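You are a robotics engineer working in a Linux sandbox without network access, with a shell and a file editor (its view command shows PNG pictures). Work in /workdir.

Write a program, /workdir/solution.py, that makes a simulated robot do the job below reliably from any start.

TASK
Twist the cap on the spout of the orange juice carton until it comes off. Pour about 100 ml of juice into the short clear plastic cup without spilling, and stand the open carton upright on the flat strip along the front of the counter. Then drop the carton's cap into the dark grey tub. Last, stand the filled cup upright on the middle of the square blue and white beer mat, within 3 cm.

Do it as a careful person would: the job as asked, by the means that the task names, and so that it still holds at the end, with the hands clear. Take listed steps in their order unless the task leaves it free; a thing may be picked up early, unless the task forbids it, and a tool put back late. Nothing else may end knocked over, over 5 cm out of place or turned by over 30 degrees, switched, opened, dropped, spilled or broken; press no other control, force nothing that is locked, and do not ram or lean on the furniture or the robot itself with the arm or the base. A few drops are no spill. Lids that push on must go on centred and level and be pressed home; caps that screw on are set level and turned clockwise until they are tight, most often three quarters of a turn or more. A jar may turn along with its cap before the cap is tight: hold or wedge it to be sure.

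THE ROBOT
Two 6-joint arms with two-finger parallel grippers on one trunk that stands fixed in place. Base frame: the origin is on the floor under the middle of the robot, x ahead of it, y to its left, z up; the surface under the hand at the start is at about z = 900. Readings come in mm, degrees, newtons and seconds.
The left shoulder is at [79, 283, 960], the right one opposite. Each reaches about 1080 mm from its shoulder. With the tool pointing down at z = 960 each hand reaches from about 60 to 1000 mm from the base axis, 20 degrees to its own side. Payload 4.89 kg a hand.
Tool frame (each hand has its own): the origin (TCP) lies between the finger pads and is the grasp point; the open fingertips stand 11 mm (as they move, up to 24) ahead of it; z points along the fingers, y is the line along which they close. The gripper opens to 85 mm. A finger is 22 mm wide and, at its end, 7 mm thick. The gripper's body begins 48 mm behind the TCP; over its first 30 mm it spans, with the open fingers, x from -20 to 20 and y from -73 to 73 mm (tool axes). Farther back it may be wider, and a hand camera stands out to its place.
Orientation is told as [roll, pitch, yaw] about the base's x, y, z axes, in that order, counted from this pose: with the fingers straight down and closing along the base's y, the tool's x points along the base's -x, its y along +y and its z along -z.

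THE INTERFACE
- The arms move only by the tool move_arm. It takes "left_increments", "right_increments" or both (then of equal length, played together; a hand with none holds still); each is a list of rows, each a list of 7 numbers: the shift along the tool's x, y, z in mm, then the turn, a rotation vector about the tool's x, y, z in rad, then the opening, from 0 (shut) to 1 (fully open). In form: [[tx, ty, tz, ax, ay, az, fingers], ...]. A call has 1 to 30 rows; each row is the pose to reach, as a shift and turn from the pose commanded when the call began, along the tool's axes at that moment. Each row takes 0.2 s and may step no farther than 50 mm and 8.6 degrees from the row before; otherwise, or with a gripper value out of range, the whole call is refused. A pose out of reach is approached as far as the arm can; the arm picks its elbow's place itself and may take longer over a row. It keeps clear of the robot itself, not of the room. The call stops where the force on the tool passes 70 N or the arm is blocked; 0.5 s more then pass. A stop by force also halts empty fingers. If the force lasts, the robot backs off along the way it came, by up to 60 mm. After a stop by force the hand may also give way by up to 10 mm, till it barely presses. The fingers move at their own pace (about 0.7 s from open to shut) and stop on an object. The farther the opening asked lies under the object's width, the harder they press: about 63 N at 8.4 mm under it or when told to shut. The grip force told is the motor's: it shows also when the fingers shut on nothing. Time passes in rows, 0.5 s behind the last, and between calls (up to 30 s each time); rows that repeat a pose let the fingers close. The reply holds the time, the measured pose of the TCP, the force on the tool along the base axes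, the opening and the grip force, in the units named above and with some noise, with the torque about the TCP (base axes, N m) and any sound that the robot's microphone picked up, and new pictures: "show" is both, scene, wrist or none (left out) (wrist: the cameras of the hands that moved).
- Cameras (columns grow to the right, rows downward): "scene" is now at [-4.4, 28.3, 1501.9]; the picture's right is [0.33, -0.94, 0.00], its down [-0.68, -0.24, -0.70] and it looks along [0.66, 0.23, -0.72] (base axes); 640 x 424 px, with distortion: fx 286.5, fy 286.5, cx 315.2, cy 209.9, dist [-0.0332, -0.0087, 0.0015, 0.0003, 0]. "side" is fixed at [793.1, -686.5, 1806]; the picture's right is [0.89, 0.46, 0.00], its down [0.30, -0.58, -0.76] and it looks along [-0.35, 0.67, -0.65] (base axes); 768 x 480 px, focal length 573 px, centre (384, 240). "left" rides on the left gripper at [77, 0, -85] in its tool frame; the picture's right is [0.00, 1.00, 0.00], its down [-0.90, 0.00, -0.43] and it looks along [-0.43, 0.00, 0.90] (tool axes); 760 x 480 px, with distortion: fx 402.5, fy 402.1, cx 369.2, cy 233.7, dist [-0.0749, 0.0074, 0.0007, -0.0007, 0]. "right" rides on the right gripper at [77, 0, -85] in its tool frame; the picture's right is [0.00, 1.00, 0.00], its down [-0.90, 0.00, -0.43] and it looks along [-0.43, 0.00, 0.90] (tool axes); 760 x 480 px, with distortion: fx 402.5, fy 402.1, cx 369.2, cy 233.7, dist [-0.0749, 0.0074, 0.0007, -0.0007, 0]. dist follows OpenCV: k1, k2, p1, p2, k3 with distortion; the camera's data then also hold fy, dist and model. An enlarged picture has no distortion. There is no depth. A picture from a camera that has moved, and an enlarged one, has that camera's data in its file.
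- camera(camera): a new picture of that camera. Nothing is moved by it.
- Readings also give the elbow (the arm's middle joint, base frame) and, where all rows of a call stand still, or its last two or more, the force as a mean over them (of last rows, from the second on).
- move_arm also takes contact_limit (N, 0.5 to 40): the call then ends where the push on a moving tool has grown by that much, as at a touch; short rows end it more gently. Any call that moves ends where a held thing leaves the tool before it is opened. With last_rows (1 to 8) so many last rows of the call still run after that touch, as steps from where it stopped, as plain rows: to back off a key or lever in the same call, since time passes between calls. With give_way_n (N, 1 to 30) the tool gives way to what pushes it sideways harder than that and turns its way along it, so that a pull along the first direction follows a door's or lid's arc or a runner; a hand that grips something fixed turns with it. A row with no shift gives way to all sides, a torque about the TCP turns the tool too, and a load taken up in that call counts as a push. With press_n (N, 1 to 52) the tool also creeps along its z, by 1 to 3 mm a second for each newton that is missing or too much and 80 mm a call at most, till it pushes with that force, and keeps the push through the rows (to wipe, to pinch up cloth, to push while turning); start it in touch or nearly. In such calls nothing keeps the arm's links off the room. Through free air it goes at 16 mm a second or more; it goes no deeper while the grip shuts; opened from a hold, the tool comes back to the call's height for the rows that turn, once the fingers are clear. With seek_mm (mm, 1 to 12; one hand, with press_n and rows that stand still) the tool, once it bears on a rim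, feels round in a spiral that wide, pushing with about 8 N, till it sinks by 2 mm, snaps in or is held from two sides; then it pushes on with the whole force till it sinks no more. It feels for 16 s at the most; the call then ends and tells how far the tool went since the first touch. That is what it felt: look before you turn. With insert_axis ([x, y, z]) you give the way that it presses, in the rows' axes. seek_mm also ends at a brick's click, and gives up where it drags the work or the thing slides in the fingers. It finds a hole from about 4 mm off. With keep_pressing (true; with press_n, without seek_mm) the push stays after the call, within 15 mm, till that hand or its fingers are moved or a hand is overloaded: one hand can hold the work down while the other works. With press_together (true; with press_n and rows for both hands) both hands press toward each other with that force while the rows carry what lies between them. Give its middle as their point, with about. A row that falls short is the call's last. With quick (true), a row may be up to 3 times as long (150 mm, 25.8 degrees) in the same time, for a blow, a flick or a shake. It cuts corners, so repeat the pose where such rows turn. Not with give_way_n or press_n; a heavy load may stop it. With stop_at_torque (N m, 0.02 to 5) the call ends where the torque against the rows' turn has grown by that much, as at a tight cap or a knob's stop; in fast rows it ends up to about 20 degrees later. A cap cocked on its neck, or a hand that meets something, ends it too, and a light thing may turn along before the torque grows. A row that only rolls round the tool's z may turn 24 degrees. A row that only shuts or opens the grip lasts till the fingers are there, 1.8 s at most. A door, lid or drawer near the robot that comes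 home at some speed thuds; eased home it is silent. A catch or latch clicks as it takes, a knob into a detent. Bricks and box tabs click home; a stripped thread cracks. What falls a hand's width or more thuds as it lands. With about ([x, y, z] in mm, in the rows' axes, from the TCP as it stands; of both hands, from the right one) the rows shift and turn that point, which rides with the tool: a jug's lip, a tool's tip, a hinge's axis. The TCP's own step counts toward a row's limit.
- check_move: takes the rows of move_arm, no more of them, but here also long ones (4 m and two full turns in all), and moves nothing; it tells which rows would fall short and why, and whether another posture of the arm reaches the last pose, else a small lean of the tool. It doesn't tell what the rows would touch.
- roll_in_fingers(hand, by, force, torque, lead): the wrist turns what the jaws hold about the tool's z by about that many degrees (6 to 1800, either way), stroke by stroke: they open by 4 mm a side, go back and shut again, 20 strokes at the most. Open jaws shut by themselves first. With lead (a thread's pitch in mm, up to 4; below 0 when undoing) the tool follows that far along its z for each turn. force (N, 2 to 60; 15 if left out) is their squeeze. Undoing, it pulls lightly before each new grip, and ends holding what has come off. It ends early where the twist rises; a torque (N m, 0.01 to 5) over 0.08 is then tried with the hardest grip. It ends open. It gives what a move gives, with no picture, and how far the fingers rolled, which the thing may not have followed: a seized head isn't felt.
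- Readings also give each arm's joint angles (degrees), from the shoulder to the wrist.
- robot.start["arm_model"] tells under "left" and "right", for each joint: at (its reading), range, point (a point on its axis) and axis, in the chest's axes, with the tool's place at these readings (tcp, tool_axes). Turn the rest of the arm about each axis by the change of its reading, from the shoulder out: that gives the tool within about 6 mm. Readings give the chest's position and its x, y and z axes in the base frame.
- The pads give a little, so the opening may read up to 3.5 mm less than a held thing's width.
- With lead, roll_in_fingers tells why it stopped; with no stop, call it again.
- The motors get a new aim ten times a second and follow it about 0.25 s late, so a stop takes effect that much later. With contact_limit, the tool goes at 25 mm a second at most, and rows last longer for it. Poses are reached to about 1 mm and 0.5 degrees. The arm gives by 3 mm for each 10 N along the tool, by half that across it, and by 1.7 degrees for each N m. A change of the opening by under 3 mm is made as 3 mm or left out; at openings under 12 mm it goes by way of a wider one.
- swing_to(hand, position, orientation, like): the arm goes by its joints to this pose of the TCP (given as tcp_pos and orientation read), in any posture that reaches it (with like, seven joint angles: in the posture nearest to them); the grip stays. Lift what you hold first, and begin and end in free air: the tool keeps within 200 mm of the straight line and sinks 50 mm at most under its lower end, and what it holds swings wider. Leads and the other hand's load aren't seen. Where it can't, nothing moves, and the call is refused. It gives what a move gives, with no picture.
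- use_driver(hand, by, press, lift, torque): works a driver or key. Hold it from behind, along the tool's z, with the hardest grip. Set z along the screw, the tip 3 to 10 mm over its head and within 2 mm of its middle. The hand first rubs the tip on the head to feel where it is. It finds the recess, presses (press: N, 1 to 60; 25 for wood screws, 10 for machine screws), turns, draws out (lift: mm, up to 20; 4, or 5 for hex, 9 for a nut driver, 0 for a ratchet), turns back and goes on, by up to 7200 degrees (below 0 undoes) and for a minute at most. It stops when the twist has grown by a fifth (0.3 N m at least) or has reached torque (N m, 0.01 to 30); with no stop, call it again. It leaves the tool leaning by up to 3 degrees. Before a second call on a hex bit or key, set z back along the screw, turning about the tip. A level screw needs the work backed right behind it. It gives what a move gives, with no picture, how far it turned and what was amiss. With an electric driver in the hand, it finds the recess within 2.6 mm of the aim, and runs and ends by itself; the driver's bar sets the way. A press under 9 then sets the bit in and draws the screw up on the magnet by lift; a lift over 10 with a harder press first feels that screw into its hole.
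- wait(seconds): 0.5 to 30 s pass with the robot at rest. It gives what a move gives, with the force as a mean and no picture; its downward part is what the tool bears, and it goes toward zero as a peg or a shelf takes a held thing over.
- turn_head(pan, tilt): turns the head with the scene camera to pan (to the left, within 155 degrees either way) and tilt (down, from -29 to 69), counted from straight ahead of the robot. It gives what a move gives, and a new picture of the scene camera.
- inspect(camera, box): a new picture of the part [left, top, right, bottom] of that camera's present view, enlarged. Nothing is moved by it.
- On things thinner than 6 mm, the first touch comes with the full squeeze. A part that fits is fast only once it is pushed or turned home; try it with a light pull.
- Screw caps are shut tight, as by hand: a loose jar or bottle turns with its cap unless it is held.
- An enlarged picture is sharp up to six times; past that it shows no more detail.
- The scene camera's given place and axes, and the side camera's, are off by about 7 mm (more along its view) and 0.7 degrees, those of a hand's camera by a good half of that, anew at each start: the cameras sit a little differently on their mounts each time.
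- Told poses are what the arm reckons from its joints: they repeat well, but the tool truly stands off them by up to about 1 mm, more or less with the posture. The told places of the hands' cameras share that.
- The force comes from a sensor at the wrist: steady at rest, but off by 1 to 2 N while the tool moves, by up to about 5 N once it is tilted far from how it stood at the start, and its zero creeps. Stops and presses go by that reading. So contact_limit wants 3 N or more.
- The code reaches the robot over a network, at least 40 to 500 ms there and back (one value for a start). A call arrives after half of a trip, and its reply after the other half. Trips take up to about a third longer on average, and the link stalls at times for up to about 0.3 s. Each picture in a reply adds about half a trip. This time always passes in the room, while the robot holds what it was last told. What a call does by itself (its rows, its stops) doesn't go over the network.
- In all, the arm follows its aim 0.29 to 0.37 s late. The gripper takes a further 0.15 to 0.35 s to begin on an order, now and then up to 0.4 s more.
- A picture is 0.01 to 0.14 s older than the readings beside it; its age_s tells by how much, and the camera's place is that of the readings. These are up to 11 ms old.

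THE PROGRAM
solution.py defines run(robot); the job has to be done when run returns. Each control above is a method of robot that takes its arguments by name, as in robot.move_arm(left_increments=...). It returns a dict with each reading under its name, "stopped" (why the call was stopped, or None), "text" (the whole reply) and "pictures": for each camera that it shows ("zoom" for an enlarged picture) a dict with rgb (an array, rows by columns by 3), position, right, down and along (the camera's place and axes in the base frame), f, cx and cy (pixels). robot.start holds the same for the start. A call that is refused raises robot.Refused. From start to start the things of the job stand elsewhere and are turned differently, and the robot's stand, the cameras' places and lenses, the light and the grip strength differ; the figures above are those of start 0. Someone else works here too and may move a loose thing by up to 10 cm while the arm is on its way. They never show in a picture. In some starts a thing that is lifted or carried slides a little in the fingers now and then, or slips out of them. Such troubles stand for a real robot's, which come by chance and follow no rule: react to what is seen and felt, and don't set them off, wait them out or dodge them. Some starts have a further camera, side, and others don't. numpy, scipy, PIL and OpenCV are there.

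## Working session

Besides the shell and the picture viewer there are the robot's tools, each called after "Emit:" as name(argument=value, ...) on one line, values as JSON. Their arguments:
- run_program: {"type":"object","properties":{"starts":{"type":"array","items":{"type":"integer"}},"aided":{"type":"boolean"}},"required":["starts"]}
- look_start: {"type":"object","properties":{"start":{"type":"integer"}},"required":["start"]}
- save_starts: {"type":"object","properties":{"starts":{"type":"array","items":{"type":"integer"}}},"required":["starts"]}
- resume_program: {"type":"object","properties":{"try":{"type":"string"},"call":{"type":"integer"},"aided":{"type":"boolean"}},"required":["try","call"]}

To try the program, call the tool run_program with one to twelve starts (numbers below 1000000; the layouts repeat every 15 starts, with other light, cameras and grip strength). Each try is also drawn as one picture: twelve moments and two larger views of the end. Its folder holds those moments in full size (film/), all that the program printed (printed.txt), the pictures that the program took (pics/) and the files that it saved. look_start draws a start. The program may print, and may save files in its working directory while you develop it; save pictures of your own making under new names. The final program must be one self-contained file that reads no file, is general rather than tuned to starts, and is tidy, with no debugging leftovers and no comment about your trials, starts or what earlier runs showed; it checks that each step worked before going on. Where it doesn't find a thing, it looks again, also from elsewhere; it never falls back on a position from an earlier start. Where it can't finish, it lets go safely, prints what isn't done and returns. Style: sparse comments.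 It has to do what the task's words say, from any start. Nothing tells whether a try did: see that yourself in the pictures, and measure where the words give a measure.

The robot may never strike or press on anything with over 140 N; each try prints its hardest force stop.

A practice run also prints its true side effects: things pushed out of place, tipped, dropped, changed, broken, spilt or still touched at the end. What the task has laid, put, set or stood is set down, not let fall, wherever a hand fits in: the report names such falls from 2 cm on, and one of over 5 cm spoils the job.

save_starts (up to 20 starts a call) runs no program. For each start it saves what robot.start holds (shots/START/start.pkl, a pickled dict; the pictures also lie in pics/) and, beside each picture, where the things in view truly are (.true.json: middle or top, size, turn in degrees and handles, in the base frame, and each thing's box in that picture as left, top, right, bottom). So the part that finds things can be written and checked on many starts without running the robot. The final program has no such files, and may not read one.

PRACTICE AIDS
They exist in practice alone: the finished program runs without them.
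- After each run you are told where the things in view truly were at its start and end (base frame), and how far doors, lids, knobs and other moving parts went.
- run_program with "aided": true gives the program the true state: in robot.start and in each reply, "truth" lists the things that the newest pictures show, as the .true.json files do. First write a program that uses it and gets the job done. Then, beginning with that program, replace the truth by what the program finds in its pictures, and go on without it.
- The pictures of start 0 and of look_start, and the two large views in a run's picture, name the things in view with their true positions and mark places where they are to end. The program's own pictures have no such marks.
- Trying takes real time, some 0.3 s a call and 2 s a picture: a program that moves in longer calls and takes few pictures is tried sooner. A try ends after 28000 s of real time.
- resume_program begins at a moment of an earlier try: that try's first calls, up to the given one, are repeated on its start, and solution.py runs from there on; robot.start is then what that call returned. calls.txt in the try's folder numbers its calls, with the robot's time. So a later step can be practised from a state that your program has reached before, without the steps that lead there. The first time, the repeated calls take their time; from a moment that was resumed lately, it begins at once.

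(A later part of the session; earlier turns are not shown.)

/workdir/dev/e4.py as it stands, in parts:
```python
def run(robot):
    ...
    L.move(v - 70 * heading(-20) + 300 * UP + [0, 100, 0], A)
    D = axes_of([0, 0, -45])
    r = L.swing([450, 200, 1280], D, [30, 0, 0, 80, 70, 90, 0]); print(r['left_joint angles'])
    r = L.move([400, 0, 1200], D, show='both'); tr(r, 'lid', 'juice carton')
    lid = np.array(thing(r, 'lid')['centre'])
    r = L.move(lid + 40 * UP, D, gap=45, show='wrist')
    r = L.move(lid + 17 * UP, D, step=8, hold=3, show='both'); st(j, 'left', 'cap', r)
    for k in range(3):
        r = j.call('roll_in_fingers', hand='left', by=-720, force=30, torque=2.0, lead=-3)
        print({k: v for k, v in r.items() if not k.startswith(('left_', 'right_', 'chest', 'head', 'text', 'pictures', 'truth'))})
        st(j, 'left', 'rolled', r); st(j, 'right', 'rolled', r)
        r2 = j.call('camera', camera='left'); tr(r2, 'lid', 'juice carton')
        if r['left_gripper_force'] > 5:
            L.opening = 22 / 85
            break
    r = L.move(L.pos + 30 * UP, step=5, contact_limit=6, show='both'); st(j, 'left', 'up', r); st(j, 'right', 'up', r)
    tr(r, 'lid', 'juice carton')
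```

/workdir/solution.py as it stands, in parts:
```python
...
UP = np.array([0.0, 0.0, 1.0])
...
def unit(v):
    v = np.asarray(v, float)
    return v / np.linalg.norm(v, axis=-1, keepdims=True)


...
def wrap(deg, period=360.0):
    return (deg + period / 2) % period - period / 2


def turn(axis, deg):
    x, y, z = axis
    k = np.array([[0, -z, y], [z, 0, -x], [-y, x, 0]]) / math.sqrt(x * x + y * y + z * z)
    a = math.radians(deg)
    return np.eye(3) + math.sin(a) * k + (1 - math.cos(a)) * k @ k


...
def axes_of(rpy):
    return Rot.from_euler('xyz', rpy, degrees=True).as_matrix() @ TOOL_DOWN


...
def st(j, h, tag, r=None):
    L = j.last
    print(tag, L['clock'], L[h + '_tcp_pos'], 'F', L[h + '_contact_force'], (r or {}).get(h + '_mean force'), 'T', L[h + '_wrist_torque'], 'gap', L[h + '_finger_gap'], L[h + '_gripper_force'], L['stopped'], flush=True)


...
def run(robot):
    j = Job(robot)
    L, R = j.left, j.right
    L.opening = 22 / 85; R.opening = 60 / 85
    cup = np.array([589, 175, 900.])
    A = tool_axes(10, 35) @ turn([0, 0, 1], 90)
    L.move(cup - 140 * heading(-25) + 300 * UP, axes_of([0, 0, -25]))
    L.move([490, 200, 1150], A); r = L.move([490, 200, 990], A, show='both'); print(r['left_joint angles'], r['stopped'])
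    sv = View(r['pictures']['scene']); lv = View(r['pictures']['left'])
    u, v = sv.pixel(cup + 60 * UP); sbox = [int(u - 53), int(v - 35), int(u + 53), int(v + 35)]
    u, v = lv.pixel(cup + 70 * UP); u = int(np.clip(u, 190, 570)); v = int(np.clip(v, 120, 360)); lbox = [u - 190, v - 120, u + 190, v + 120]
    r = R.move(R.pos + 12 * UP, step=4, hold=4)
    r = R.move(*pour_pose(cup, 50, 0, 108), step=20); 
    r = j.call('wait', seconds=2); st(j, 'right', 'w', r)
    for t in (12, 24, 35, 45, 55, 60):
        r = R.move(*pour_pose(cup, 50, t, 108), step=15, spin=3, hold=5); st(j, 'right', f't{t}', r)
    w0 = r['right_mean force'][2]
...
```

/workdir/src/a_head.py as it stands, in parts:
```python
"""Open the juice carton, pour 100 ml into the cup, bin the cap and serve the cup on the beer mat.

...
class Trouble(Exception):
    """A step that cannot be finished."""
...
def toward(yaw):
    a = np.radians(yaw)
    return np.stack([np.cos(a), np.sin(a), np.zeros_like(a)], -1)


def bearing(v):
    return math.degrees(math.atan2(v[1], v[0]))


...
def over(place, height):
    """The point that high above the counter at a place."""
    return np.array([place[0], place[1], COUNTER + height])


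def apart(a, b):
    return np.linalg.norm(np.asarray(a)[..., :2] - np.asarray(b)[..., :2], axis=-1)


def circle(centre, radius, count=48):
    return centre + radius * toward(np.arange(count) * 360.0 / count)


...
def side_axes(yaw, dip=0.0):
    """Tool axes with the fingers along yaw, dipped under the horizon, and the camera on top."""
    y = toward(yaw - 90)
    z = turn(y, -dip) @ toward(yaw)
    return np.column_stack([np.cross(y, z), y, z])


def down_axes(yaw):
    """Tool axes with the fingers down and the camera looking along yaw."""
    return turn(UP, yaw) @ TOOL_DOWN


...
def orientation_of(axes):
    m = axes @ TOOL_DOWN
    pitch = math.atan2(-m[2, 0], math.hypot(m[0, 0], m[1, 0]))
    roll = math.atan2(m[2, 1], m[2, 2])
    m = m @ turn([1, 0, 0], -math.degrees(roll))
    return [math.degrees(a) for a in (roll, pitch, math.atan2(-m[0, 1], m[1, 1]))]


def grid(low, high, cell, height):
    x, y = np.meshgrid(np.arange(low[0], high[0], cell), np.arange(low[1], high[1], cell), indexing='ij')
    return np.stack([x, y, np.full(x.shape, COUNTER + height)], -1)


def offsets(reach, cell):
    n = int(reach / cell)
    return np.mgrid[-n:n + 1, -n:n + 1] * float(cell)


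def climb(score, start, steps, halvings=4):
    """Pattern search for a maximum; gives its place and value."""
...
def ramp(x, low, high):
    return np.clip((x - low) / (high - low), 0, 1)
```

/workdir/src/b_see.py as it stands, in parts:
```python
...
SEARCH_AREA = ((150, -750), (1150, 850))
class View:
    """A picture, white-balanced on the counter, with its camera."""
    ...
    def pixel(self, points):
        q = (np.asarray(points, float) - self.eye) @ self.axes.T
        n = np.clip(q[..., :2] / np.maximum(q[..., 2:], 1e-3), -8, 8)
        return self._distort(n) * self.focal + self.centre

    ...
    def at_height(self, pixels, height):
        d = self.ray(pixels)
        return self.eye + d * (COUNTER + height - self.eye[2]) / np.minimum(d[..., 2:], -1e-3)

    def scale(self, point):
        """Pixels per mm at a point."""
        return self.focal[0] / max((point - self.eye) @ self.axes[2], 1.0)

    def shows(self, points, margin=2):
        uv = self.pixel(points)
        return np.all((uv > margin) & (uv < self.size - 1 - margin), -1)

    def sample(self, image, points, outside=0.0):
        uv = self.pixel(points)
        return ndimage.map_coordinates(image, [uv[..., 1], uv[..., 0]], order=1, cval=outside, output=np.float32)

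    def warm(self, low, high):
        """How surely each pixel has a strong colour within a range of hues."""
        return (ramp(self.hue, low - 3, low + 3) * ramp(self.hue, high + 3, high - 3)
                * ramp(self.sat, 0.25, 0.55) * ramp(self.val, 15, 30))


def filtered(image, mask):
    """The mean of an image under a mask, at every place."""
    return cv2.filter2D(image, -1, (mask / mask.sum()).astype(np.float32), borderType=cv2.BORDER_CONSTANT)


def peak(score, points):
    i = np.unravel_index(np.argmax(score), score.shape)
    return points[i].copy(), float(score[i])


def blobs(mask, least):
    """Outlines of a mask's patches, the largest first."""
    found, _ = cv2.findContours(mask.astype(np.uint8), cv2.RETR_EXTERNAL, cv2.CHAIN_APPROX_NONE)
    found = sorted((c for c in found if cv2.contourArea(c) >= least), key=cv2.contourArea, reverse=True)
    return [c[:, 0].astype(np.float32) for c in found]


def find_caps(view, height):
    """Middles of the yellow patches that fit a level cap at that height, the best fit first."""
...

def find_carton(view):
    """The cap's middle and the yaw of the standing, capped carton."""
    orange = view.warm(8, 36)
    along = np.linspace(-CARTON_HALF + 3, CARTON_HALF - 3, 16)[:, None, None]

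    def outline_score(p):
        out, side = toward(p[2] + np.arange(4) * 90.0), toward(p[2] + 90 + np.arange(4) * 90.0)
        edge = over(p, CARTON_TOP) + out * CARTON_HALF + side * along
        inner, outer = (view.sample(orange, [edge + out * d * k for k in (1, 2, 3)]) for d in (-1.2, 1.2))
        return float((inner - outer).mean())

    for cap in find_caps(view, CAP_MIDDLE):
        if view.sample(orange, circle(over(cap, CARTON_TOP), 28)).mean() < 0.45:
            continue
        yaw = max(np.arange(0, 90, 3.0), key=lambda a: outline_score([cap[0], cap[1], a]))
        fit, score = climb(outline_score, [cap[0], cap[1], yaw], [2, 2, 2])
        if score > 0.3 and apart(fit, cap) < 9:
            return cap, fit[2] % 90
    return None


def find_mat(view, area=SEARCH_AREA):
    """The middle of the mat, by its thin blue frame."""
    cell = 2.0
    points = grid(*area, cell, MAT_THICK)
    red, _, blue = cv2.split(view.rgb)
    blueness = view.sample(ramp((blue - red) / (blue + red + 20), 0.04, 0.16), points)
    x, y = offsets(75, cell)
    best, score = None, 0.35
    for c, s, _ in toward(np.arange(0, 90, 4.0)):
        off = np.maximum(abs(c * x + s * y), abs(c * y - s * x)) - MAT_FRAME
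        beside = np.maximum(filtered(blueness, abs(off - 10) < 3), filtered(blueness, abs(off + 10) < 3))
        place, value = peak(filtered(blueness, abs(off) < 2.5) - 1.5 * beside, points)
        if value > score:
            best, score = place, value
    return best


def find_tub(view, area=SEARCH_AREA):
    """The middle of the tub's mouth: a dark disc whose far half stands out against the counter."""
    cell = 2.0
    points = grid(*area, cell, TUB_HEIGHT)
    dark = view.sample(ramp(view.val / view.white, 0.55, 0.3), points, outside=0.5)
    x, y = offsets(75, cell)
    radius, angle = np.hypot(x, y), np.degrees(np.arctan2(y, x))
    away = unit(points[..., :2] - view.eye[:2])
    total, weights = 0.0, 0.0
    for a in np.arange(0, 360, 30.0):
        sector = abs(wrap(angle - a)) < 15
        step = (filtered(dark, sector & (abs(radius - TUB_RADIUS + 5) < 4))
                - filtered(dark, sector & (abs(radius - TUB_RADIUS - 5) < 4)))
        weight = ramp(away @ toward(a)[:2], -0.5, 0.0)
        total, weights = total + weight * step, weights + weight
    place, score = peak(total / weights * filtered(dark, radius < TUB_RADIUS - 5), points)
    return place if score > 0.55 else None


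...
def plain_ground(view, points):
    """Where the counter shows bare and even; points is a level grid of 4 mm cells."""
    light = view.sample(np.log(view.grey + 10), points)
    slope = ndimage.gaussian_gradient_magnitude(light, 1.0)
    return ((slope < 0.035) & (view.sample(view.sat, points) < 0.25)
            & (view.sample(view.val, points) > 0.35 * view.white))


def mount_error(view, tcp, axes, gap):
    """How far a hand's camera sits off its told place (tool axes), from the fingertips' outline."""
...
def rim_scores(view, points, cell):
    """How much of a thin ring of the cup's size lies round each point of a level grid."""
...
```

```bash
cd /workdir; python3 - <<'E'
s=open('src/b_see.py').read()
a=s.index('def find_carton(view):'); b=s.index('def find_mat(')
s=s[:a]+'''def find_carton(view, area=SEARCH_AREA):
    """The middle and the yaw of the standing carton's square orange top."""
    cell = 2.0
    orange = view.warm(8, 36)
    along = np.linspace(-CARTON_HALF + 3, CARTON_HALF - 3, 16)[:, None, None]

    def outline_score(p):
        out, side = toward(p[2] + np.arange(4) * 90.0), toward(p[2] + 90 + np.arange(4) * 90.0)
        edge = over(p, CARTON_TOP) + out * CARTON_HALF + side * along
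        inner, outer = (view.sample(orange, [edge + out * d * k for k in (1, 2, 3)]) for d in (-1.2, 1.2))
        return float((inner - outer).mean())

    points = grid(*area, cell, CARTON_TOP)
    flat = view.sample(view.warm(8, 62), points)
    radius = np.hypot(*offsets(62, cell))
    scores = filtered(flat, radius < CARTON_HALF + 3) - 1.5 * filtered(flat, abs(radius - 56) < 5)
    for guess, _ in peaks(scores, points, 3, 0.45):
        start = max(itertools.product(guess[0] + np.arange(-6, 7, 3), guess[1] + np.arange(-6, 7, 3),
                                      np.arange(0, 90, 6)), key=outline_score)
        fit, score = climb(outline_score, start, [2, 2, 3])
        if score > 0.4:
            return over(fit, CARTON_TOP), fit[2] % 90
    return None


'''+s[b:]
s=s.replace('''def blobs(mask, least):''','''def peaks(score, points, count, least):
    """The highest places of a score that lie well apart."""
    for _ in range(count):
        place, value = peak(score, points)
        if value < least:
            return
        yield place, value
        score = np.where(apart(points, place) < 50, -1, score)


def around(place, reach):
    return np.asarray(place)[:2] - reach, np.asarray(place)[:2] + reach


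def blobs(mask, least):''')
s=s.replace('''def find_tub(view, area=SEARCH_AREA):
    """The middle of the tub's mouth: a dark disc whose far half stands out against the counter."""''','''def find_tub(view, area=SEARCH_AREA, half=None):
    """The middle of the tub's dark mouth, by the half of its rim that lies that way (else the far half)."""''')
s=s.replace("away = unit(points[..., :2] - view.eye[:2])","away = unit((points - view.eye if half is None else half)[..., :2] + 1e-6)")
s=s.replace("ramp((blue - red) / (blue + red + 20), 0.04, 0.16)","ramp((blue - red) / (blue + red + 20), 0.02, 0.13)")
s+='''

def find_cups(view, area, least=0.4, cell=1.0):
    """Places that may be the middle of the cup's rim, with their scores, the best first."""
    margin = CUP_RIM + 8
    points = grid(area[0] - margin, area[1] + margin, cell, CUP_HEIGHT)
    if not view.shows(points).any():
        return []
    inner = (slice(int(margin / cell), -int(margin / cell)),) * 2
    return list(peaks(rim_scores(view, points, cell)[inner], points[inner], 3, least))


def fit_rim(view, guess):
    """The middle of the rim near a guess, with its height taken from its size in a close view."""
    found = []
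    for height in CUP_HEIGHT + np.arange(-12, 9, 2.0):
        points = grid(*around(view.at_height(view.pixel(guess), height), CUP_RIM + 14), 1.0, height)
        found.append(peak(rim_scores(view, points, 1.0), points))
    weights = np.maximum([score - 0.85 * max(f[1] for f in found) for _, score in found], 1e-9)
    return np.average([place for place, _ in found], 0, weights)


def juice_depth(view, cup):
    """How high the juice stands on the cup's far wall; below 0 while it doesn't cover the floor."""
    juice = view.warm(12, 55)
    depths = np.arange(-25, CUP_HEIGHT - 10, 0.25)[:, None, None]
    outward = toward(bearing(cup - view.eye) + np.arange(-25, 41, 5.0))
    wall = over(cup, CUP_FLOOR) + depths * UP + (CUP_FLOOR_RADIUS + CUP_FLARE * depths) * outward
    filled = np.cumsum(view.sample(juice, wall) - 0.5, 0)
    return float(np.median(depths.ravel()[np.argmax(filled, 0)]))


def juice_ml(depth):
    depth = max(depth, 0.0)
    low, high = CUP_FLOOR_RADIUS, CUP_FLOOR_RADIUS + CUP_FLARE * depth
    return math.pi * depth * (low * low + low * high + high * high) / 3000


class Seat:
    """How the carton sits in the fingers, followed by the print on the face that the hand's camera sees.

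    Its state is the shift along the tool's x and z and the turn about its y since it was gripped.
    """

    def __init__(self, view, tcp, axes):
        self.state = np.zeros(3)
        up, across = np.mgrid[8:80, -30:31]
        self.face = np.stack([up, across, np.full(up.shape, -CARTON_HALF)], -1)
        self.prints = [view.sample(self._detail(view, blur), tcp + self.face @ axes.T) for blur in (14, 5)]

    @staticmethod
    def _detail(view, blur):
        light = np.log(view.rgb[..., 2] + 15)
        return cv2.blur(cv2.GaussianBlur(light, (0, 0), blur), (3, 3)) - cv2.blur(light, (8 * blur, 8 * blur))

    def place(self, points, state=None):
        """Where points of the carton, as gripped, now lie in the tool's frame."""
        x, z, pivot = self.state if state is None else state
        return np.asarray(points, float) @ turn([0, 1, 0], pivot).T + [x, 0, z]

    def update(self, view, tcp, axes):
        def match(state, detail, known, step):
            points = tcp + self.place(self.face[::step, ::step], state) @ axes.T
            seen = view.sample(detail, points, outside=np.nan)
            ok = np.isfinite(seen)
            a, b = seen[ok], known[::step, ::step][ok]
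            return float(a @ b / math.sqrt((a @ a) * (b @ b) + 1e-9)) * min(1.0, 0.4 + ok.mean())

        fine = self._detail(view, 5)
        state, score = climb(lambda s: match(s, fine, self.prints[1], 2), self.state, [1, 1, 1], 2)
        if score < 0.8:
            coarse = self._detail(view, 14)
            states = sorted(itertools.product(range(-40, 21, 4), range(-12, 13, 6), range(-24, 25, 4)),
                            key=lambda s: match(s, coarse, self.prints[0], 3))
            for start in states[-8:]:
                fit = optimize.minimize(lambda s: -match(s, fine, self.prints[1], 2), start, method='Nelder-Mead',
                                        options={'initial_simplex': start + 2 * np.eye(4, 3), 'xatol': 0.2})
                if -fit.fun > score + 0.05:
                    state, score = fit.x, -fit.fun
        if score > 0.5:
            self.state = state
        return score
'''
open('src/b_see.py','w').write(s)
E
cat > src/c_arm.py <<'E'


# ---------------------------------------------------------------- arms

ROW_TIME, MAX_ROWS, FULL_GAP = 0.2, 30, 85.0
SIDE, DOWN = -1, 1
TRAVEL_HEIGHT = 330.0
HAND_BALLS = np.array([[0, 47, 0, 13], [0, -47, 0, 13], [0, 56, -32, 17], [0, -56, -32, 17], [0, 52, -65, 21],
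                       [0, -52, -65, 21], [0, 0, -72, 25], [0, 0, -110, 39], [0, 0, -150, 41], [0, 0, -195, 42],
                       [0, 0, -250, 48], [84, 0, -100, 28]], float)


def between(start, end, shares):
    """Poses at these shares of the straight way between two poses."""
    spin = Rotation.from_matrix(start[1].T @ end[1]).as_rotvec()
    return [(start[0] + (end[0] - start[0]) * s, start[1] @ cv2.Rodrigues(spin * s)[0]) for s in shares]


def room(balls, posts):
    """The least gap between balls (x, y, z, radius) and posts on the counter (x, y, height, radius)."""
    posts = np.reshape(posts, (-1, 4))
    level = np.maximum(apart(balls[:, None], posts) - posts[:, 3], 0)
    above = np.maximum(balls[:, None, 2] - COUNTER - posts[:, 2], 0)
    return (np.hypot(level, above) - balls[:, 3:]).min(initial=1000)


def hidden(eye, points, balls):
    """Which points the balls hide from an eye."""
    rays = np.asarray(points) - eye
    length = np.linalg.norm(rays, axis=-1, keepdims=True)
    centres = balls[:, :3] - eye
    along = (rays / length) @ centres.T
    return np.any(((centres ** 2).sum(1) - along ** 2 < (balls[:, 3] + 8) ** 2) & (along > 0) & (along < length), -1)


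class Arm:
    def __init__(self, job, hand):
        self.job, self.hand = job, hand
        self.opening, self.held = 1.0, None
        self.outward = 1 if hand == 'left' else -1
        start = job.readings
        model = start['arm_model'][hand]
        joints = np.array(model['point'])
        self.base = np.array(start['chest position']) + joints[0]
        across = unit(joints[1] - joints[0])
        self.offsets = (joints - joints[0]) @ across
        in_plane = joints - np.outer(self.offsets, across)
        self.upper, self.fore = np.linalg.norm(in_plane[[3, 4]] - in_plane[[1, 3]], axis=1)
        *knuckle, self.tool = np.array(model['tool_axes']) @ (np.array(model['tcp']) - joints[5])
        self.knuckle = math.hypot(*knuckle)
        self.mount = np.zeros(3)

    def read(self, name):
        return np.array(self.job.readings[f'{self.hand}_{name}'], float)

    @property
    def pose(self):
        return self.read('tcp_pos'), axes_of(self.read('orientation'))

    @property
    def posture(self):
        return DOWN if self.read('joint angles')[5] > 0 else SIDE

    def balls(self, pose=None, posture=None):
        """Balls that fill the arm at a pose (else as it stands); None if it is not well within reach."""
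        tcp, axes = pose or self.pose
        wrist = tcp - self.tool * axes[:, 2]
        span = max(apart(wrist, self.base), self.offsets[5])
        yaw = bearing(wrist - self.base) + self.outward * math.degrees(math.asin(self.offsets[5] / span))
        ahead, right = toward(yaw), toward(yaw - 90)
        inward = right * self.outward
        link = -(posture or self.posture) * np.cross(right, axes[:, 2])
        knuckle = wrist + self.knuckle * unit(link + 1e-9)
        out, up = (knuckle - self.base) @ ahead, knuckle[2] - self.base[2]
        reach = math.hypot(out, up)
        lean = math.atan2(out, up) - math.acos(
            np.clip((self.upper ** 2 + reach ** 2 - self.fore ** 2) / (2 * self.upper * reach), -1, 1))
        elbow = self.base + self.upper * (ahead * math.sin(lean) + UP * math.cos(lean))
        fore = knuckle - elbow
        bend = math.degrees(math.atan2(fore @ ahead, fore[2]) - math.atan2(link @ ahead, link[2])) - 90
        if pose and not (270 < reach < self.upper + self.fore - 6 and out > 190 and -60 < bend < 265
                         and np.linalg.norm(link) > 0.3):
            return None
        chain = [self.base + self.offsets[1] * inward, elbow + self.offsets[1] * inward, elbow,
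                 knuckle - self.offsets[5] * inward, knuckle, wrist]
        balls = [np.column_stack([np.linspace(a, b, count), np.full(count, radius)])
                 for a, b, count, radius in zip(chain, chain[1:], (8, 3, 8, 3, 3), (50, 66, 44, 50, 52))]
        return np.vstack([*balls, np.column_stack([tcp + HAND_BALLS[:, :3] @ axes.T, HAND_BALLS[:, 3]])])

    def _send(self, rows, **options):
        rows = [[*map(float, row), self.opening] for row in rows]
        return self.job.call('move_arm', **{f'{self.hand}_increments': rows}, **options)

    def go(self, *poses, speed=200.0, spin=38.0, start=None, show=None, touch=None):
        """Move straight through the poses (mm/s, degrees/s). Tells whether a touch of that many N ended it."""
        start = last = start or self.pose
        way = []
        for pose in poses:
            angle = np.degrees(Rotation.from_matrix(last[1].T @ pose[1]).magnitude())
            count = max(1, math.ceil(max(np.linalg.norm(pose[0] - last[0]) / speed, angle / spin) / ROW_TIME))
            shares = np.arange(1, count + 1) / count
            if self.held and count > 2:
                shares = np.r_[0.3 / count, shares[:-1], 1 - 0.3 / count, 1]
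            way += between(last, pose, shares)
            last = pose
        while way:
            part, way = way[:MAX_ROWS], way[MAX_ROWS:]
            options = {'contact_limit': touch} if touch else {}
            if show and not way:
                options['show'] = show
            origin, back = start[0], start[1].T
            reply = self._send([[*(back @ (p - origin)), *Rotation.from_matrix(back @ a).as_rotvec()]
                                for p, a in part], **options)
            self.check_hold()
            if touch and reply['stopped']:
                return True
            start = part[-1]
            if np.linalg.norm(self.pose[0] - start[0]) > 12:
                raise Trouble(f'the {self.hand} arm fell short ({reply["stopped"]})')
        return False

    def shift(self, by, **options):
        tcp, axes = self.pose
        return self.go((tcp + by, axes), **options)

    def swing(self, pose, posture):
        like = [0, 10, 0, 85, 0, -90, 0] if posture == SIDE else [0, 0, 0, 80, 70, 90, 0]
        like[0] = -self.outward * bearing(pose[0] - self.base) - 15
        self.job.call('swing_to', hand=self.hand, position=[float(v) for v in pose[0]],
                      orientation=orientation_of(pose[1]), like=like)
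        self.check_hold()
        if self.posture != posture or np.linalg.norm(self.pose[0] - pose[0]) > 15:
            raise Trouble(f'the {self.hand} arm did not swing round')

    def fingers(self, gap, **options):
        self.opening = float(np.clip(gap / FULL_GAP, 0, 1))
        self._send(np.zeros((3, 6)), **options)

    def grip(self, thing, width, squeeze):
        """Close on a thing to that many mm under its width."""
        self.fingers(width - squeeze)
        if abs(self.read('finger_gap') + 1.5 - width) > 6 or self.read('gripper_force') < 3:
            raise Trouble(f'the fingers missed the {thing}')
        self.held = thing

    def release(self, gap=FULL_GAP):
        self.held = None
        self.fingers(gap)

    def check_hold(self):
        if self.held and self.read('gripper_force') < 1.5:
            thing, self.held = self.held, None
            raise Trouble(f'the {thing} slipped out of the fingers')

    def load(self):
        """The downward pull on the tool, in N, with the sensor's offset in it."""
        return -self.job.call('wait', seconds=1.0)[f'{self.hand}_mean force'][2]

    def view(self):
        """The picture of the hand's camera at the present pose."""
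        return View(self.job.picture(self.hand), self.pose[1] @ self.mount)

    def calibrate(self):
        self.mount = mount_error(View(self.job.picture(self.hand)), *self.pose, float(self.read('finger_gap')))
E
cat > src/d_job.py <<'E'


# ---------------------------------------------------------------- the job

CARTON_GRIP, CARTON_SQUEEZE = 125.0, 9.5
CUP_GRIP, CUP_WIDTH, CUP_SQUEEZE, CUP_DIP = 50.0, 75.5, 6.0, 20.0
CAP_GRIP, CAP_SQUEEZE = 17.0, 6.0
CARRY = 12.0


def spill_tilt(weight):
    """The tilt at which a carton of that weight (N) begins to pour."""
    width, length, brim, spout = 67.0, 215.0, 43.5, SPOUT_TOP - CARTON_TOP
    air = max(width * length - (weight - 0.3) / 10.2e-6 / width, 0.0)
    if 2 * air < brim * length:
        return math.degrees(math.atan2(2 * air / brim + 2 * spout, brim))
    return math.degrees(math.atan2(length / 2 + spout, brim - air / length))


def carton_pose(place, yaw, lift=0.0, back=0.0):
    return over(place, CARTON_GRIP + lift) - back * toward(yaw), side_axes(yaw)


def cup_pose(place, yaw, lift=0.0, back=0.0):
    return over(place, CUP_GRIP + lift) - back * toward(yaw), side_axes(yaw, CUP_DIP)


class Job:
    def __init__(self, robot):
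        self.robot = robot
        self.readings = dict(robot.start)
        self.pictures = dict(robot.start.get('pictures') or {})
        self.left, self.right = Arm(self, 'left'), Arm(self, 'right')
        self.scene_shift = np.zeros(3)
        self.head = None
        self.front = self.carton = self.cup = self.tub = self.mat = None
        self.carton_yaw = self.seat = self.weight = self.bench = self.cup_spot = self.serving = None
        self.cells = grid(*SEARCH_AREA, 4.0, 0.0)
        self.plain = np.zeros(self.cells.shape[:2], bool)
        self.cluttered = np.zeros(self.cells.shape[:2], bool)
        self.free = np.zeros(self.cells.shape[:2])
        self.opened = False
        self.poured = 0.0

    def call(self, name, **arguments):
        reply = getattr(self.robot, name)(**arguments)
        if name not in ('camera', 'inspect'):
            self.readings.update(reply)
            self.pictures = {}
        self.pictures.update(reply.get('pictures') or {})
        return reply

    # ------------------------------------------------------------ looking

    def picture(self, camera):
        if camera not in self.pictures:
            self.call('camera', camera=camera)
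        return self.pictures[camera]

    def scene(self):
        self.head = View(self.picture('scene'), self.scene_shift)
        return self.head

    def face(self, point):
        ray = point - self.head.eye
        tilt = math.degrees(math.atan2(-ray[2], math.hypot(*ray[:2])))
        self.call('turn_head', pan=round(bearing(ray), 1), tilt=round(min(tilt, 68.0), 1))
        return self.scene()

    def zoom(self, point, reach):
        """An enlarged scene picture that shows at least that many mm to each side of a point."""
        if not self.head.shows(point, 30):
            self.face(point)
        size = self.head.size
        half = size / 2 * np.clip(2 * reach * self.head.scale(point) / size[1], 1 / 6, 0.9)
        middle = np.clip(self.head.pixel(point), half, size - half)
        self.call('inspect', camera='scene', box=[int(v) for v in (*(middle - half), *(middle + half))])
        return View(self.pictures['zoom'], self.scene_shift)

    def tie_scene(self, seen, known):
        """Correct the scene camera by a point whose place a hand has found."""
        ray = unit(seen - self.head.eye)
        error = known - seen
        self.scene_shift = self.scene_shift + error - ray * (error @ ray)

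    def blinds(self):
        """Balls for what stands between the scene camera and the counter."""
        balls = [self.left.balls(), self.right.balls()]
        if self.carton is not None:
            balls.append([[*over(self.carton, h), 45] for h in np.linspace(25, CARTON_TOP - 5, 6)])
        return np.vstack(balls)

    def look_round(self):
        """Bring the tub, the mat and the map of the bare counter up to date."""
        view, blinds = self.scene(), self.blinds()
        tub, mat = find_tub(view), find_mat(view)
        if tub is not None and not hidden(view.eye, tub, blinds):
            self.tub = tub
        if mat is not None and not hidden(view.eye, mat, blinds):
            self.mat = mat
        seen = view.shows(self.cells, 6) & ~hidden(view.eye, self.cells, blinds)
        on_counter = self.depth(self.cells) > 15
        self.plain[seen] = (plain_ground(view, self.cells) & on_counter)[seen]
        solid = (view.sample(view.sat, self.cells) > 0.4) | (view.sample(view.val, self.cells) < 0.3 * view.white)
        self.cluttered[seen] = ndimage.binary_opening(solid & seen & on_counter, np.ones((5, 5)))[seen]
        self.map_ground()

    def map_ground(self):
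        bare = self.plain.copy()
        for place, radius in ((self.carton, 75), (self.mat, 75)):
            if place is not None:
                bare |= (apart(self.cells, place) < radius) & (self.depth(self.cells) < STRIP_DEPTH)
        specks, _ = ndimage.label(~bare)
        self.free = 4.0 * ndimage.distance_transform_edt(bare | (np.bincount(specks.ravel())[specks] < 12))

    def depth(self, points):
        """How far points lie behind the counter's front edge."""
        return (points - self.front[0]) @ self.front[1]

    def free_round(self, points):
        """The radius of even counter round points."""
        index = (np.asarray(points)[..., :2] - self.cells[0, 0, :2]) / 4.0
        return ndimage.map_coordinates(self.free, np.moveaxis(np.atleast_2d(index), -1, 0), order=0)

    def search(self, name, finder):
        """Look for a thing with the head, turning it and clearing the view if need be."""
        found = finder(self.scene())
        for aim in ((500, 300), (500, -300), (500, 50)):
            if found is not None:
                return found
            for arm in (self.left, self.right):
                if not arm.held:
                    self.rest(arm)
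            found = finder(self.face(over(aim, 0)))
            if found is None:
                found = finder(self.zoom(over(aim, 0), 250))
        if found is None:
            raise Trouble(f'the {name} is not to be seen')
        return found

    # ------------------------------------------------------------ planning

    def posts(self, skip=()):
        """What stands on the counter, as upright cylinders."""
        things = {'carton': (self.carton, SPOUT_TOP + 5, 49), 'cup': (self.cup, CUP_HEIGHT, CUP_RIM),
                  'tub': (self.tub, TUB_HEIGHT, TUB_RADIUS + 4)}
        posts = [[*place[:2], height, radius] for name, (place, height, radius) in things.items()
                 if place is not None and name not in skip]
        others = self.cells[::4, ::4][self.cluttered[::4, ::4]]
        for place, _, _ in things.values():
            if place is not None:
                others = others[apart(others, place) > 110]
        return np.array(posts + [[x, y, 50, 12] for x, y, _ in others]).reshape(-1, 4)

    def leeway(self, arm, poses, posts, posture=None, alone=False):
        """The least gap that an arm keeps on its way through poses; far below 0 if it cannot go there."""
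        way = [poses[0]]
        for a, b in zip(poses, poses[1:]):
            count = 1 + int(np.linalg.norm(a[0] - b[0]) / 60)
            way += between(a, b, np.arange(1, count + 1) / count)
        other = None if alone else (self.left if arm is self.right else self.right).balls()
        least = 1000.0
        for pose in way:
            balls = arm.balls(pose, posture)
            if balls is None:
                return -1000.0
            least = min(least, room(balls, posts))
            if other is not None:
                gaps = np.linalg.norm(balls[:, None, :3] - other[:, :3], axis=2) - balls[:, 3:] - other[:, 3]
                least = min(least, gaps.min())
        return least

    def best_yaw(self, arm, place, poses_at, posts, yaws=None, alone=False):
        """The heading from which an arm best comes at a place, and its cost."""
        direct = bearing(place - arm.base)
        options = []
        for yaw in direct + (np.arange(-60, 61, 10.0) if yaws is None else wrap(yaws - direct)):
            gap = self.leeway(arm, poses_at(yaw), posts, SIDE, alone)
            options.append((abs(yaw - direct) + 4 * max(40 - gap, 0) + 1000 * (gap < 5), yaw))
        cost, yaw = min(options)
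        return yaw, cost

    def route(self, start, end, radius, posts):
        """A place to go by, so that a carried thing stays over even counter and clear of the others."""
        vias = grid(*around((start + end) / 2, apart(start, end) / 2 + 60), 20.0, 0.0).reshape(-1, 1, 3)
        shares = np.linspace(0.05, 0.95, 12)[:, None]
        cost = 0.0
        for tip in (over(start, 0), over(end, 0)):
            points = tip + (vias - tip) * shares
            gap = (apart(points[:, :, None], posts) - posts[:, 3]).min(2, initial=1000) - radius
            risk = 4 * ramp(self.free_round(points), radius + 10, radius - 15) + 60 * ramp(gap, 45, 0)
            cost = cost + (1 + risk.mean(1)) * apart(vias[:, 0], tip)
        via = vias[np.argmin(cost), 0]
        return via, apart(start, via) / (apart(start, via) + apart(via, end) + 1e-6)

    def strip_places(self, depths):
        """Even places on the front strip with room for the carton."""
        origin, inward = self.front
        places = np.array([origin + d * inward + w * np.cross(UP, inward)
                           for d in depths for w in np.arange(-600, 400, 25.0)])
        places = places[apart(places, self.mat) > MAT_HALF * 1.42 + 62]
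        even = self.free_round(places)
        return places[even >= min(55, even.max())]

    # ------------------------------------------------------------ moving

    def travel(self, arm, pose, **options):
        """Go to a pose, over the things on the counter if they are in the way."""
        now = arm.pose
        top = max(COUNTER + TRAVEL_HEIGHT, now[0][2], pose[0][2])
        above = [(over(p, top - COUNTER), a) for p, a in (now, pose)]
        for way in ([pose], [(over(pose[0], now[0][2] - COUNTER), pose[1]), pose]):
            if self.leeway(arm, [now, *way], self.posts()) > 20:
                return arm.go(*way, **options)
        if arm.posture == SIDE:
            above = [(p, side_axes(bearing(a[:, 2]), 5)) for p, a in above]
        return arm.go((over(now[0], min(top, now[0][2] + 60) - COUNTER), now[1]), *above, pose, **options)

    def back_off(self, arm):
        """Open an empty hand and draw it out of what it may be round."""
        tcp, axes = arm.pose
        if arm.posture == DOWN:
            if tcp[2] < COUNTER + TRAVEL_HEIGHT - 20:
                arm.release(max(45.0, arm.opening * FULL_GAP))
                arm.shift(70 * UP, speed=100)
        elif arm.opening < 1 or room(np.array([[*tcp, 0]]), self.posts()) < 15:
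            arm.release()
            arm.shift(-65 * toward(bearing(axes[:, 2])) + 10 * UP, speed=70)

    def rest(self, arm, posture=None):
        """Take a hand up and to its own side, into that posture."""
        def pose(kind):
            if kind == DOWN:
                return over(arm.base + [420, 30 * arm.outward, 0], TRAVEL_HEIGHT + 40), down_axes(0)
            return over(arm.base + [530, 40 * arm.outward, 0], TRAVEL_HEIGHT + 20), side_axes(10 * arm.outward, 10)

        if not arm.held:
            self.back_off(arm)
        if np.linalg.norm(arm.pose[0] - pose(arm.posture)[0]) > 30:
            self.travel(arm, pose(arm.posture))
        if posture and posture != arm.posture:
            arm.swing(pose(posture), posture)

    # ------------------------------------------------------------ the carton

    def take_carton(self):
        arm = self.right
        if arm.held:
            return
        self.back_off(arm)
        if arm.posture != SIDE:
            self.rest(arm, SIDE)
        self.carton, self.carton_yaw = self.search('standing carton', find_carton)

        def way_in(yaw):
            look = over(self.carton, CARTON_TOP + 80) - 90 * toward(yaw), side_axes(yaw, 15)
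            return [look, carton_pose(self.carton, yaw, back=80), carton_pose(self.carton, yaw)]

        yaw, _ = self.best_yaw(arm, self.carton, way_in, self.posts(['carton']),
                               self.carton_yaw + np.arange(4) * 90.0)
        self.travel(arm, way_in(yaw)[0], show='both')
        near, far = (find_carton(view, around(self.carton, 120)) for view in (arm.view(), self.scene()))
        if near is None or apart(near[0], self.carton) > 35 or abs(wrap(near[1] - yaw, 90)) > 12:
            raise Trouble('the carton is not where it was')
        self.carton, yaw = near[0], yaw + wrap(near[1] - yaw, 90)
        if far:
            self.tie_scene(far[0], near[0])
        arm.go(way_in(yaw)[1], speed=150, show='scene')
        again = find_carton(self.scene(), around(self.carton, 200))
        if again and apart(again[0], self.carton) > (5 if far else 25):
            raise Trouble('the carton has been moved')
        if arm.go(way_in(yaw)[2], touch=4) and apart(arm.pose[0], self.carton) > 4:
            arm.go(way_in(yaw)[1], speed=80)
            raise Trouble('the hand met something before the carton')
        self.carton_yaw = yaw
        self.close_on_carton()

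    def close_on_carton(self):
        arm = self.right
        arm.fingers(2 * CARTON_HALF + 2)
        self.tare = arm.load()
        arm.grip('carton', 2 * CARTON_HALF, CARTON_SQUEEZE)
        self.seat = Seat(arm.view(), *arm.pose)
        self.carton = arm.pose[0]

    def carton_slid(self):
        """How far the spout has moved in the hand since the carton was gripped."""
        self.seat.update(self.right.view(), *self.right.pose)
        spout = [SPOUT_TOP - CARTON_GRIP, 0, 0]
        return float(np.linalg.norm(self.seat.place(spout) - spout))

    def lower_carton(self):
        """Stand the held carton upright where it is, and ease the grip."""
        arm = self.right
        tcp, axes = arm.pose
        yaw = bearing(axes[:, 2])
        middle = tcp + axes @ self.seat.place([0, 0, 0])
        axes = side_axes(yaw, np.clip(self.seat.state[2], -8, 25))
        foot = self.seat.place([[-CARTON_GRIP, 0, CARTON_HALF], [-CARTON_GRIP, 0, -CARTON_HALF]]) @ axes.T
        stand = over(middle - foot.mean(0), -foot[:, 2].min())
        if abs(self.seat.state[2]) > 2 or tcp[2] - stand[2] > 2 * CARRY:
            arm.go((stand + 8 * UP, axes), speed=60, spin=15)
        arm.go((stand - 4 * UP, axes), speed=10, touch=6)
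        self.carton = arm.pose[0] + foot.mean(0)
        arm.release(2 * CARTON_HALF + 6)

    def regrip_carton(self):
        arm = self.right
        self.lower_carton()
        self.carton_yaw = bearing(arm.pose[1][:, 2])
        arm.go(carton_pose(self.carton, self.carton_yaw), speed=50, spin=15)
        self.close_on_carton()

    def carry_carton(self, place, yaw):
        """Carry the carton low over the counter, gripping it anew if it slides."""
        arm = self.right
        start, first = arm.pose[0], bearing(arm.pose[1][:, 2])
        via, share = self.route(start, place, 49, self.posts(['carton']))
        corners = [carton_pose(p, a, CARRY) for p, a in
                   ((start, first), (via, first + wrap(yaw - first) * share), (place, yaw))]
        for a, b in zip(corners, corners[1:]):
            count = math.ceil(apart(a[0], b[0]) / 130 + 1e-6)
            for pose in between(a, b, np.arange(1, count + 1) / count):
                tcp, axes = arm.pose
                arm.go((over(tcp, CARTON_GRIP + CARRY), axes), pose, speed=90, spin=22, show='wrist')
                self.carton = pose[0]
                if self.carton_slid() > 6 and self.free_round(self.carton)[0] > 35:
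                    self.regrip_carton()

    def carton_stand(self, place):
        """The heading from which the carton is best stood at a place, and its cost."""
        return self.best_yaw(self.right, place, lambda a: [carton_pose(place, a), carton_pose(place, a, 10, 65)],
                             self.posts(['carton']))

    # ------------------------------------------------------------ the cup

    def cup_guesses(self):
        """Places where the scene camera sees something like the cup, the likeliest first."""
        if self.cup is not None:
            view = self.zoom(self.cup, 130)
            yield from (place for place, _ in find_cups(view, around(self.cup, 150)))
        for row in ((950, 0), (950, 450)), ((550, 0), (550, 400), (550, -400)):
            found = []
            for aim in row:
                view = self.zoom(over(aim, CUP_HEIGHT), 190)
                found += find_cups(view, around(aim, 260))
            found = [f for f in found if min(apart(f[0], self.mat), apart(f[0], self.tub)) > 80]
            yield from (place for place, _ in sorted(found, key=lambda f: -f[1])[:3])

    def cup_way_in(self, place, yaw):
        foot = place[2] - COUNTER - CUP_HEIGHT
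        return [cup_pose(place, yaw, foot + 100, 90), cup_pose(place, yaw, foot + 15, 70), cup_pose(place, yaw, foot)]

    def take_cup(self, arm):
        if arm.held:
            return
        self.back_off(arm)
        if arm.posture != SIDE:
            self.rest(arm, SIDE)
        for guess in self.cup_guesses():
            yaw, cost = self.best_yaw(arm, guess, lambda a: self.cup_way_in(guess, a), self.posts(['cup']))
            if cost > 1000:
                continue
            self.travel(arm, self.cup_way_in(guess, yaw)[0], show='wrist')
            view = arm.view()
            found = find_cups(view, around(guess, 45))
            if not found:
                continue
            self.cup = fit_rim(view, found[0][0])
            arm.go(self.cup_way_in(self.cup, yaw)[1], speed=120, show='wrist')
            view = arm.view()
            found = find_cups(view, around(self.cup, 14), least=0.3)
            if not found:
                raise Trouble('the cup is not where it seemed to be')
            self.cup = fit_rim(view, found[0][0])
            grasp = self.cup_way_in(self.cup, yaw)[2]
            if arm.go((grasp[0] - 50 * toward(yaw), grasp[1]), grasp, touch=4) and apart(arm.pose[0], self.cup) > 5:
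                raise Trouble('the hand met something before the cup')
            arm.grip('cup', CUP_WIDTH, CUP_SQUEEZE)
            return
        raise Trouble('the cup is not to be found')

    def cup_stand(self, arm, place, posts, alone=False):
        """The heading from which the cup is best stood at a place, and its cost."""
        return self.best_yaw(arm, place, lambda a: self.cup_way_in(over(place, CUP_HEIGHT), a), posts, alone=alone)

    def carry_cup(self, arm, place, yaw):
        start, first = arm.pose[0], bearing(arm.pose[1][:, 2])
        via, share = self.route(start, place, 35, self.posts(['cup']))
        try:
            arm.go(cup_pose(start, first, CARRY), speed=40)
            arm.go(cup_pose(via, first + wrap(yaw - first) * share, CARRY), speed=90, spin=22)
            arm.go(cup_pose(place, yaw, CARRY), speed=90, spin=22)
        finally:
            self.cup = over(arm.pose[0], CUP_HEIGHT)

    def stand_cup(self, arm):
        """Set the held cup down, draw back and see that it stands."""
        tcp, axes = arm.pose
        yaw = bearing(axes[:, 2])
        arm.go(cup_pose(tcp, yaw, -6), speed=10, touch=3)
        arm.release()
        low = arm.pose[0]
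        arm.go((low - 50 * toward(yaw), axes), cup_pose(tcp, yaw, 25, 75), speed=70, show='wrist')
        view = arm.view()
        found = find_cups(view, around(tcp, 30), least=0.3)
        if not found:
            raise Trouble('the cup does not stand where it was set down')
        self.cup = found[0][0]

    # ------------------------------------------------------------ the steps

    def survey(self):
        for arm in (self.left, self.right):
            arm.calibrate()
        self.scene()
        self.face(over((500, 50), 0))
        self.front = self.search("counter's edge", find_front)
        self.carton, self.carton_yaw = self.search('standing carton', find_carton)
        self.look_round()
        for arm in (self.left, self.right):
            self.rest(arm, SIDE)
        self.look_round()
        if self.tub is None:
            self.tub = self.search('tub', find_tub)
        if self.mat is None:
            self.mat = self.search('beer mat', find_mat)

    def ready_carton(self):
        """Take the carton out of the way to the cup, to where both hands reach it."""
        self.take_carton()
        self.look_round()
        middle = (self.left.base + self.right.base) / 2
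        places = sorted(self.strip_places((90, 125, 160)),
                        key=lambda p: abs(p[1] - middle[1] + 10) + 4 * max(p[1] - middle[1], 0)
                        + 0.5 * abs(self.depth(p) - 140))
        options = [(self.carton_stand(place), rank, place) for rank, place in enumerate(places[:12])]
        (yaw, _), _, place = min(options, key=lambda o: o[0][1] + 8 * o[1])
        self.bench = place, yaw
        self.carry_carton(place, yaw)
        self.regrip_carton()

    def fetch_cup(self):
        """Bring the cup to an even place that both hands reach."""
        arm = self.left
        self.look_round()
        self.take_cup(arm)
        places = self.cells[::4, ::4].reshape(-1, 3)
        spans = np.array([apart(places, a.base) for a in (self.left, self.right)])
        cost = (np.maximum(spans - 720, 0).sum(0) * 0.3 + np.maximum(560 - spans, 0).sum(0)
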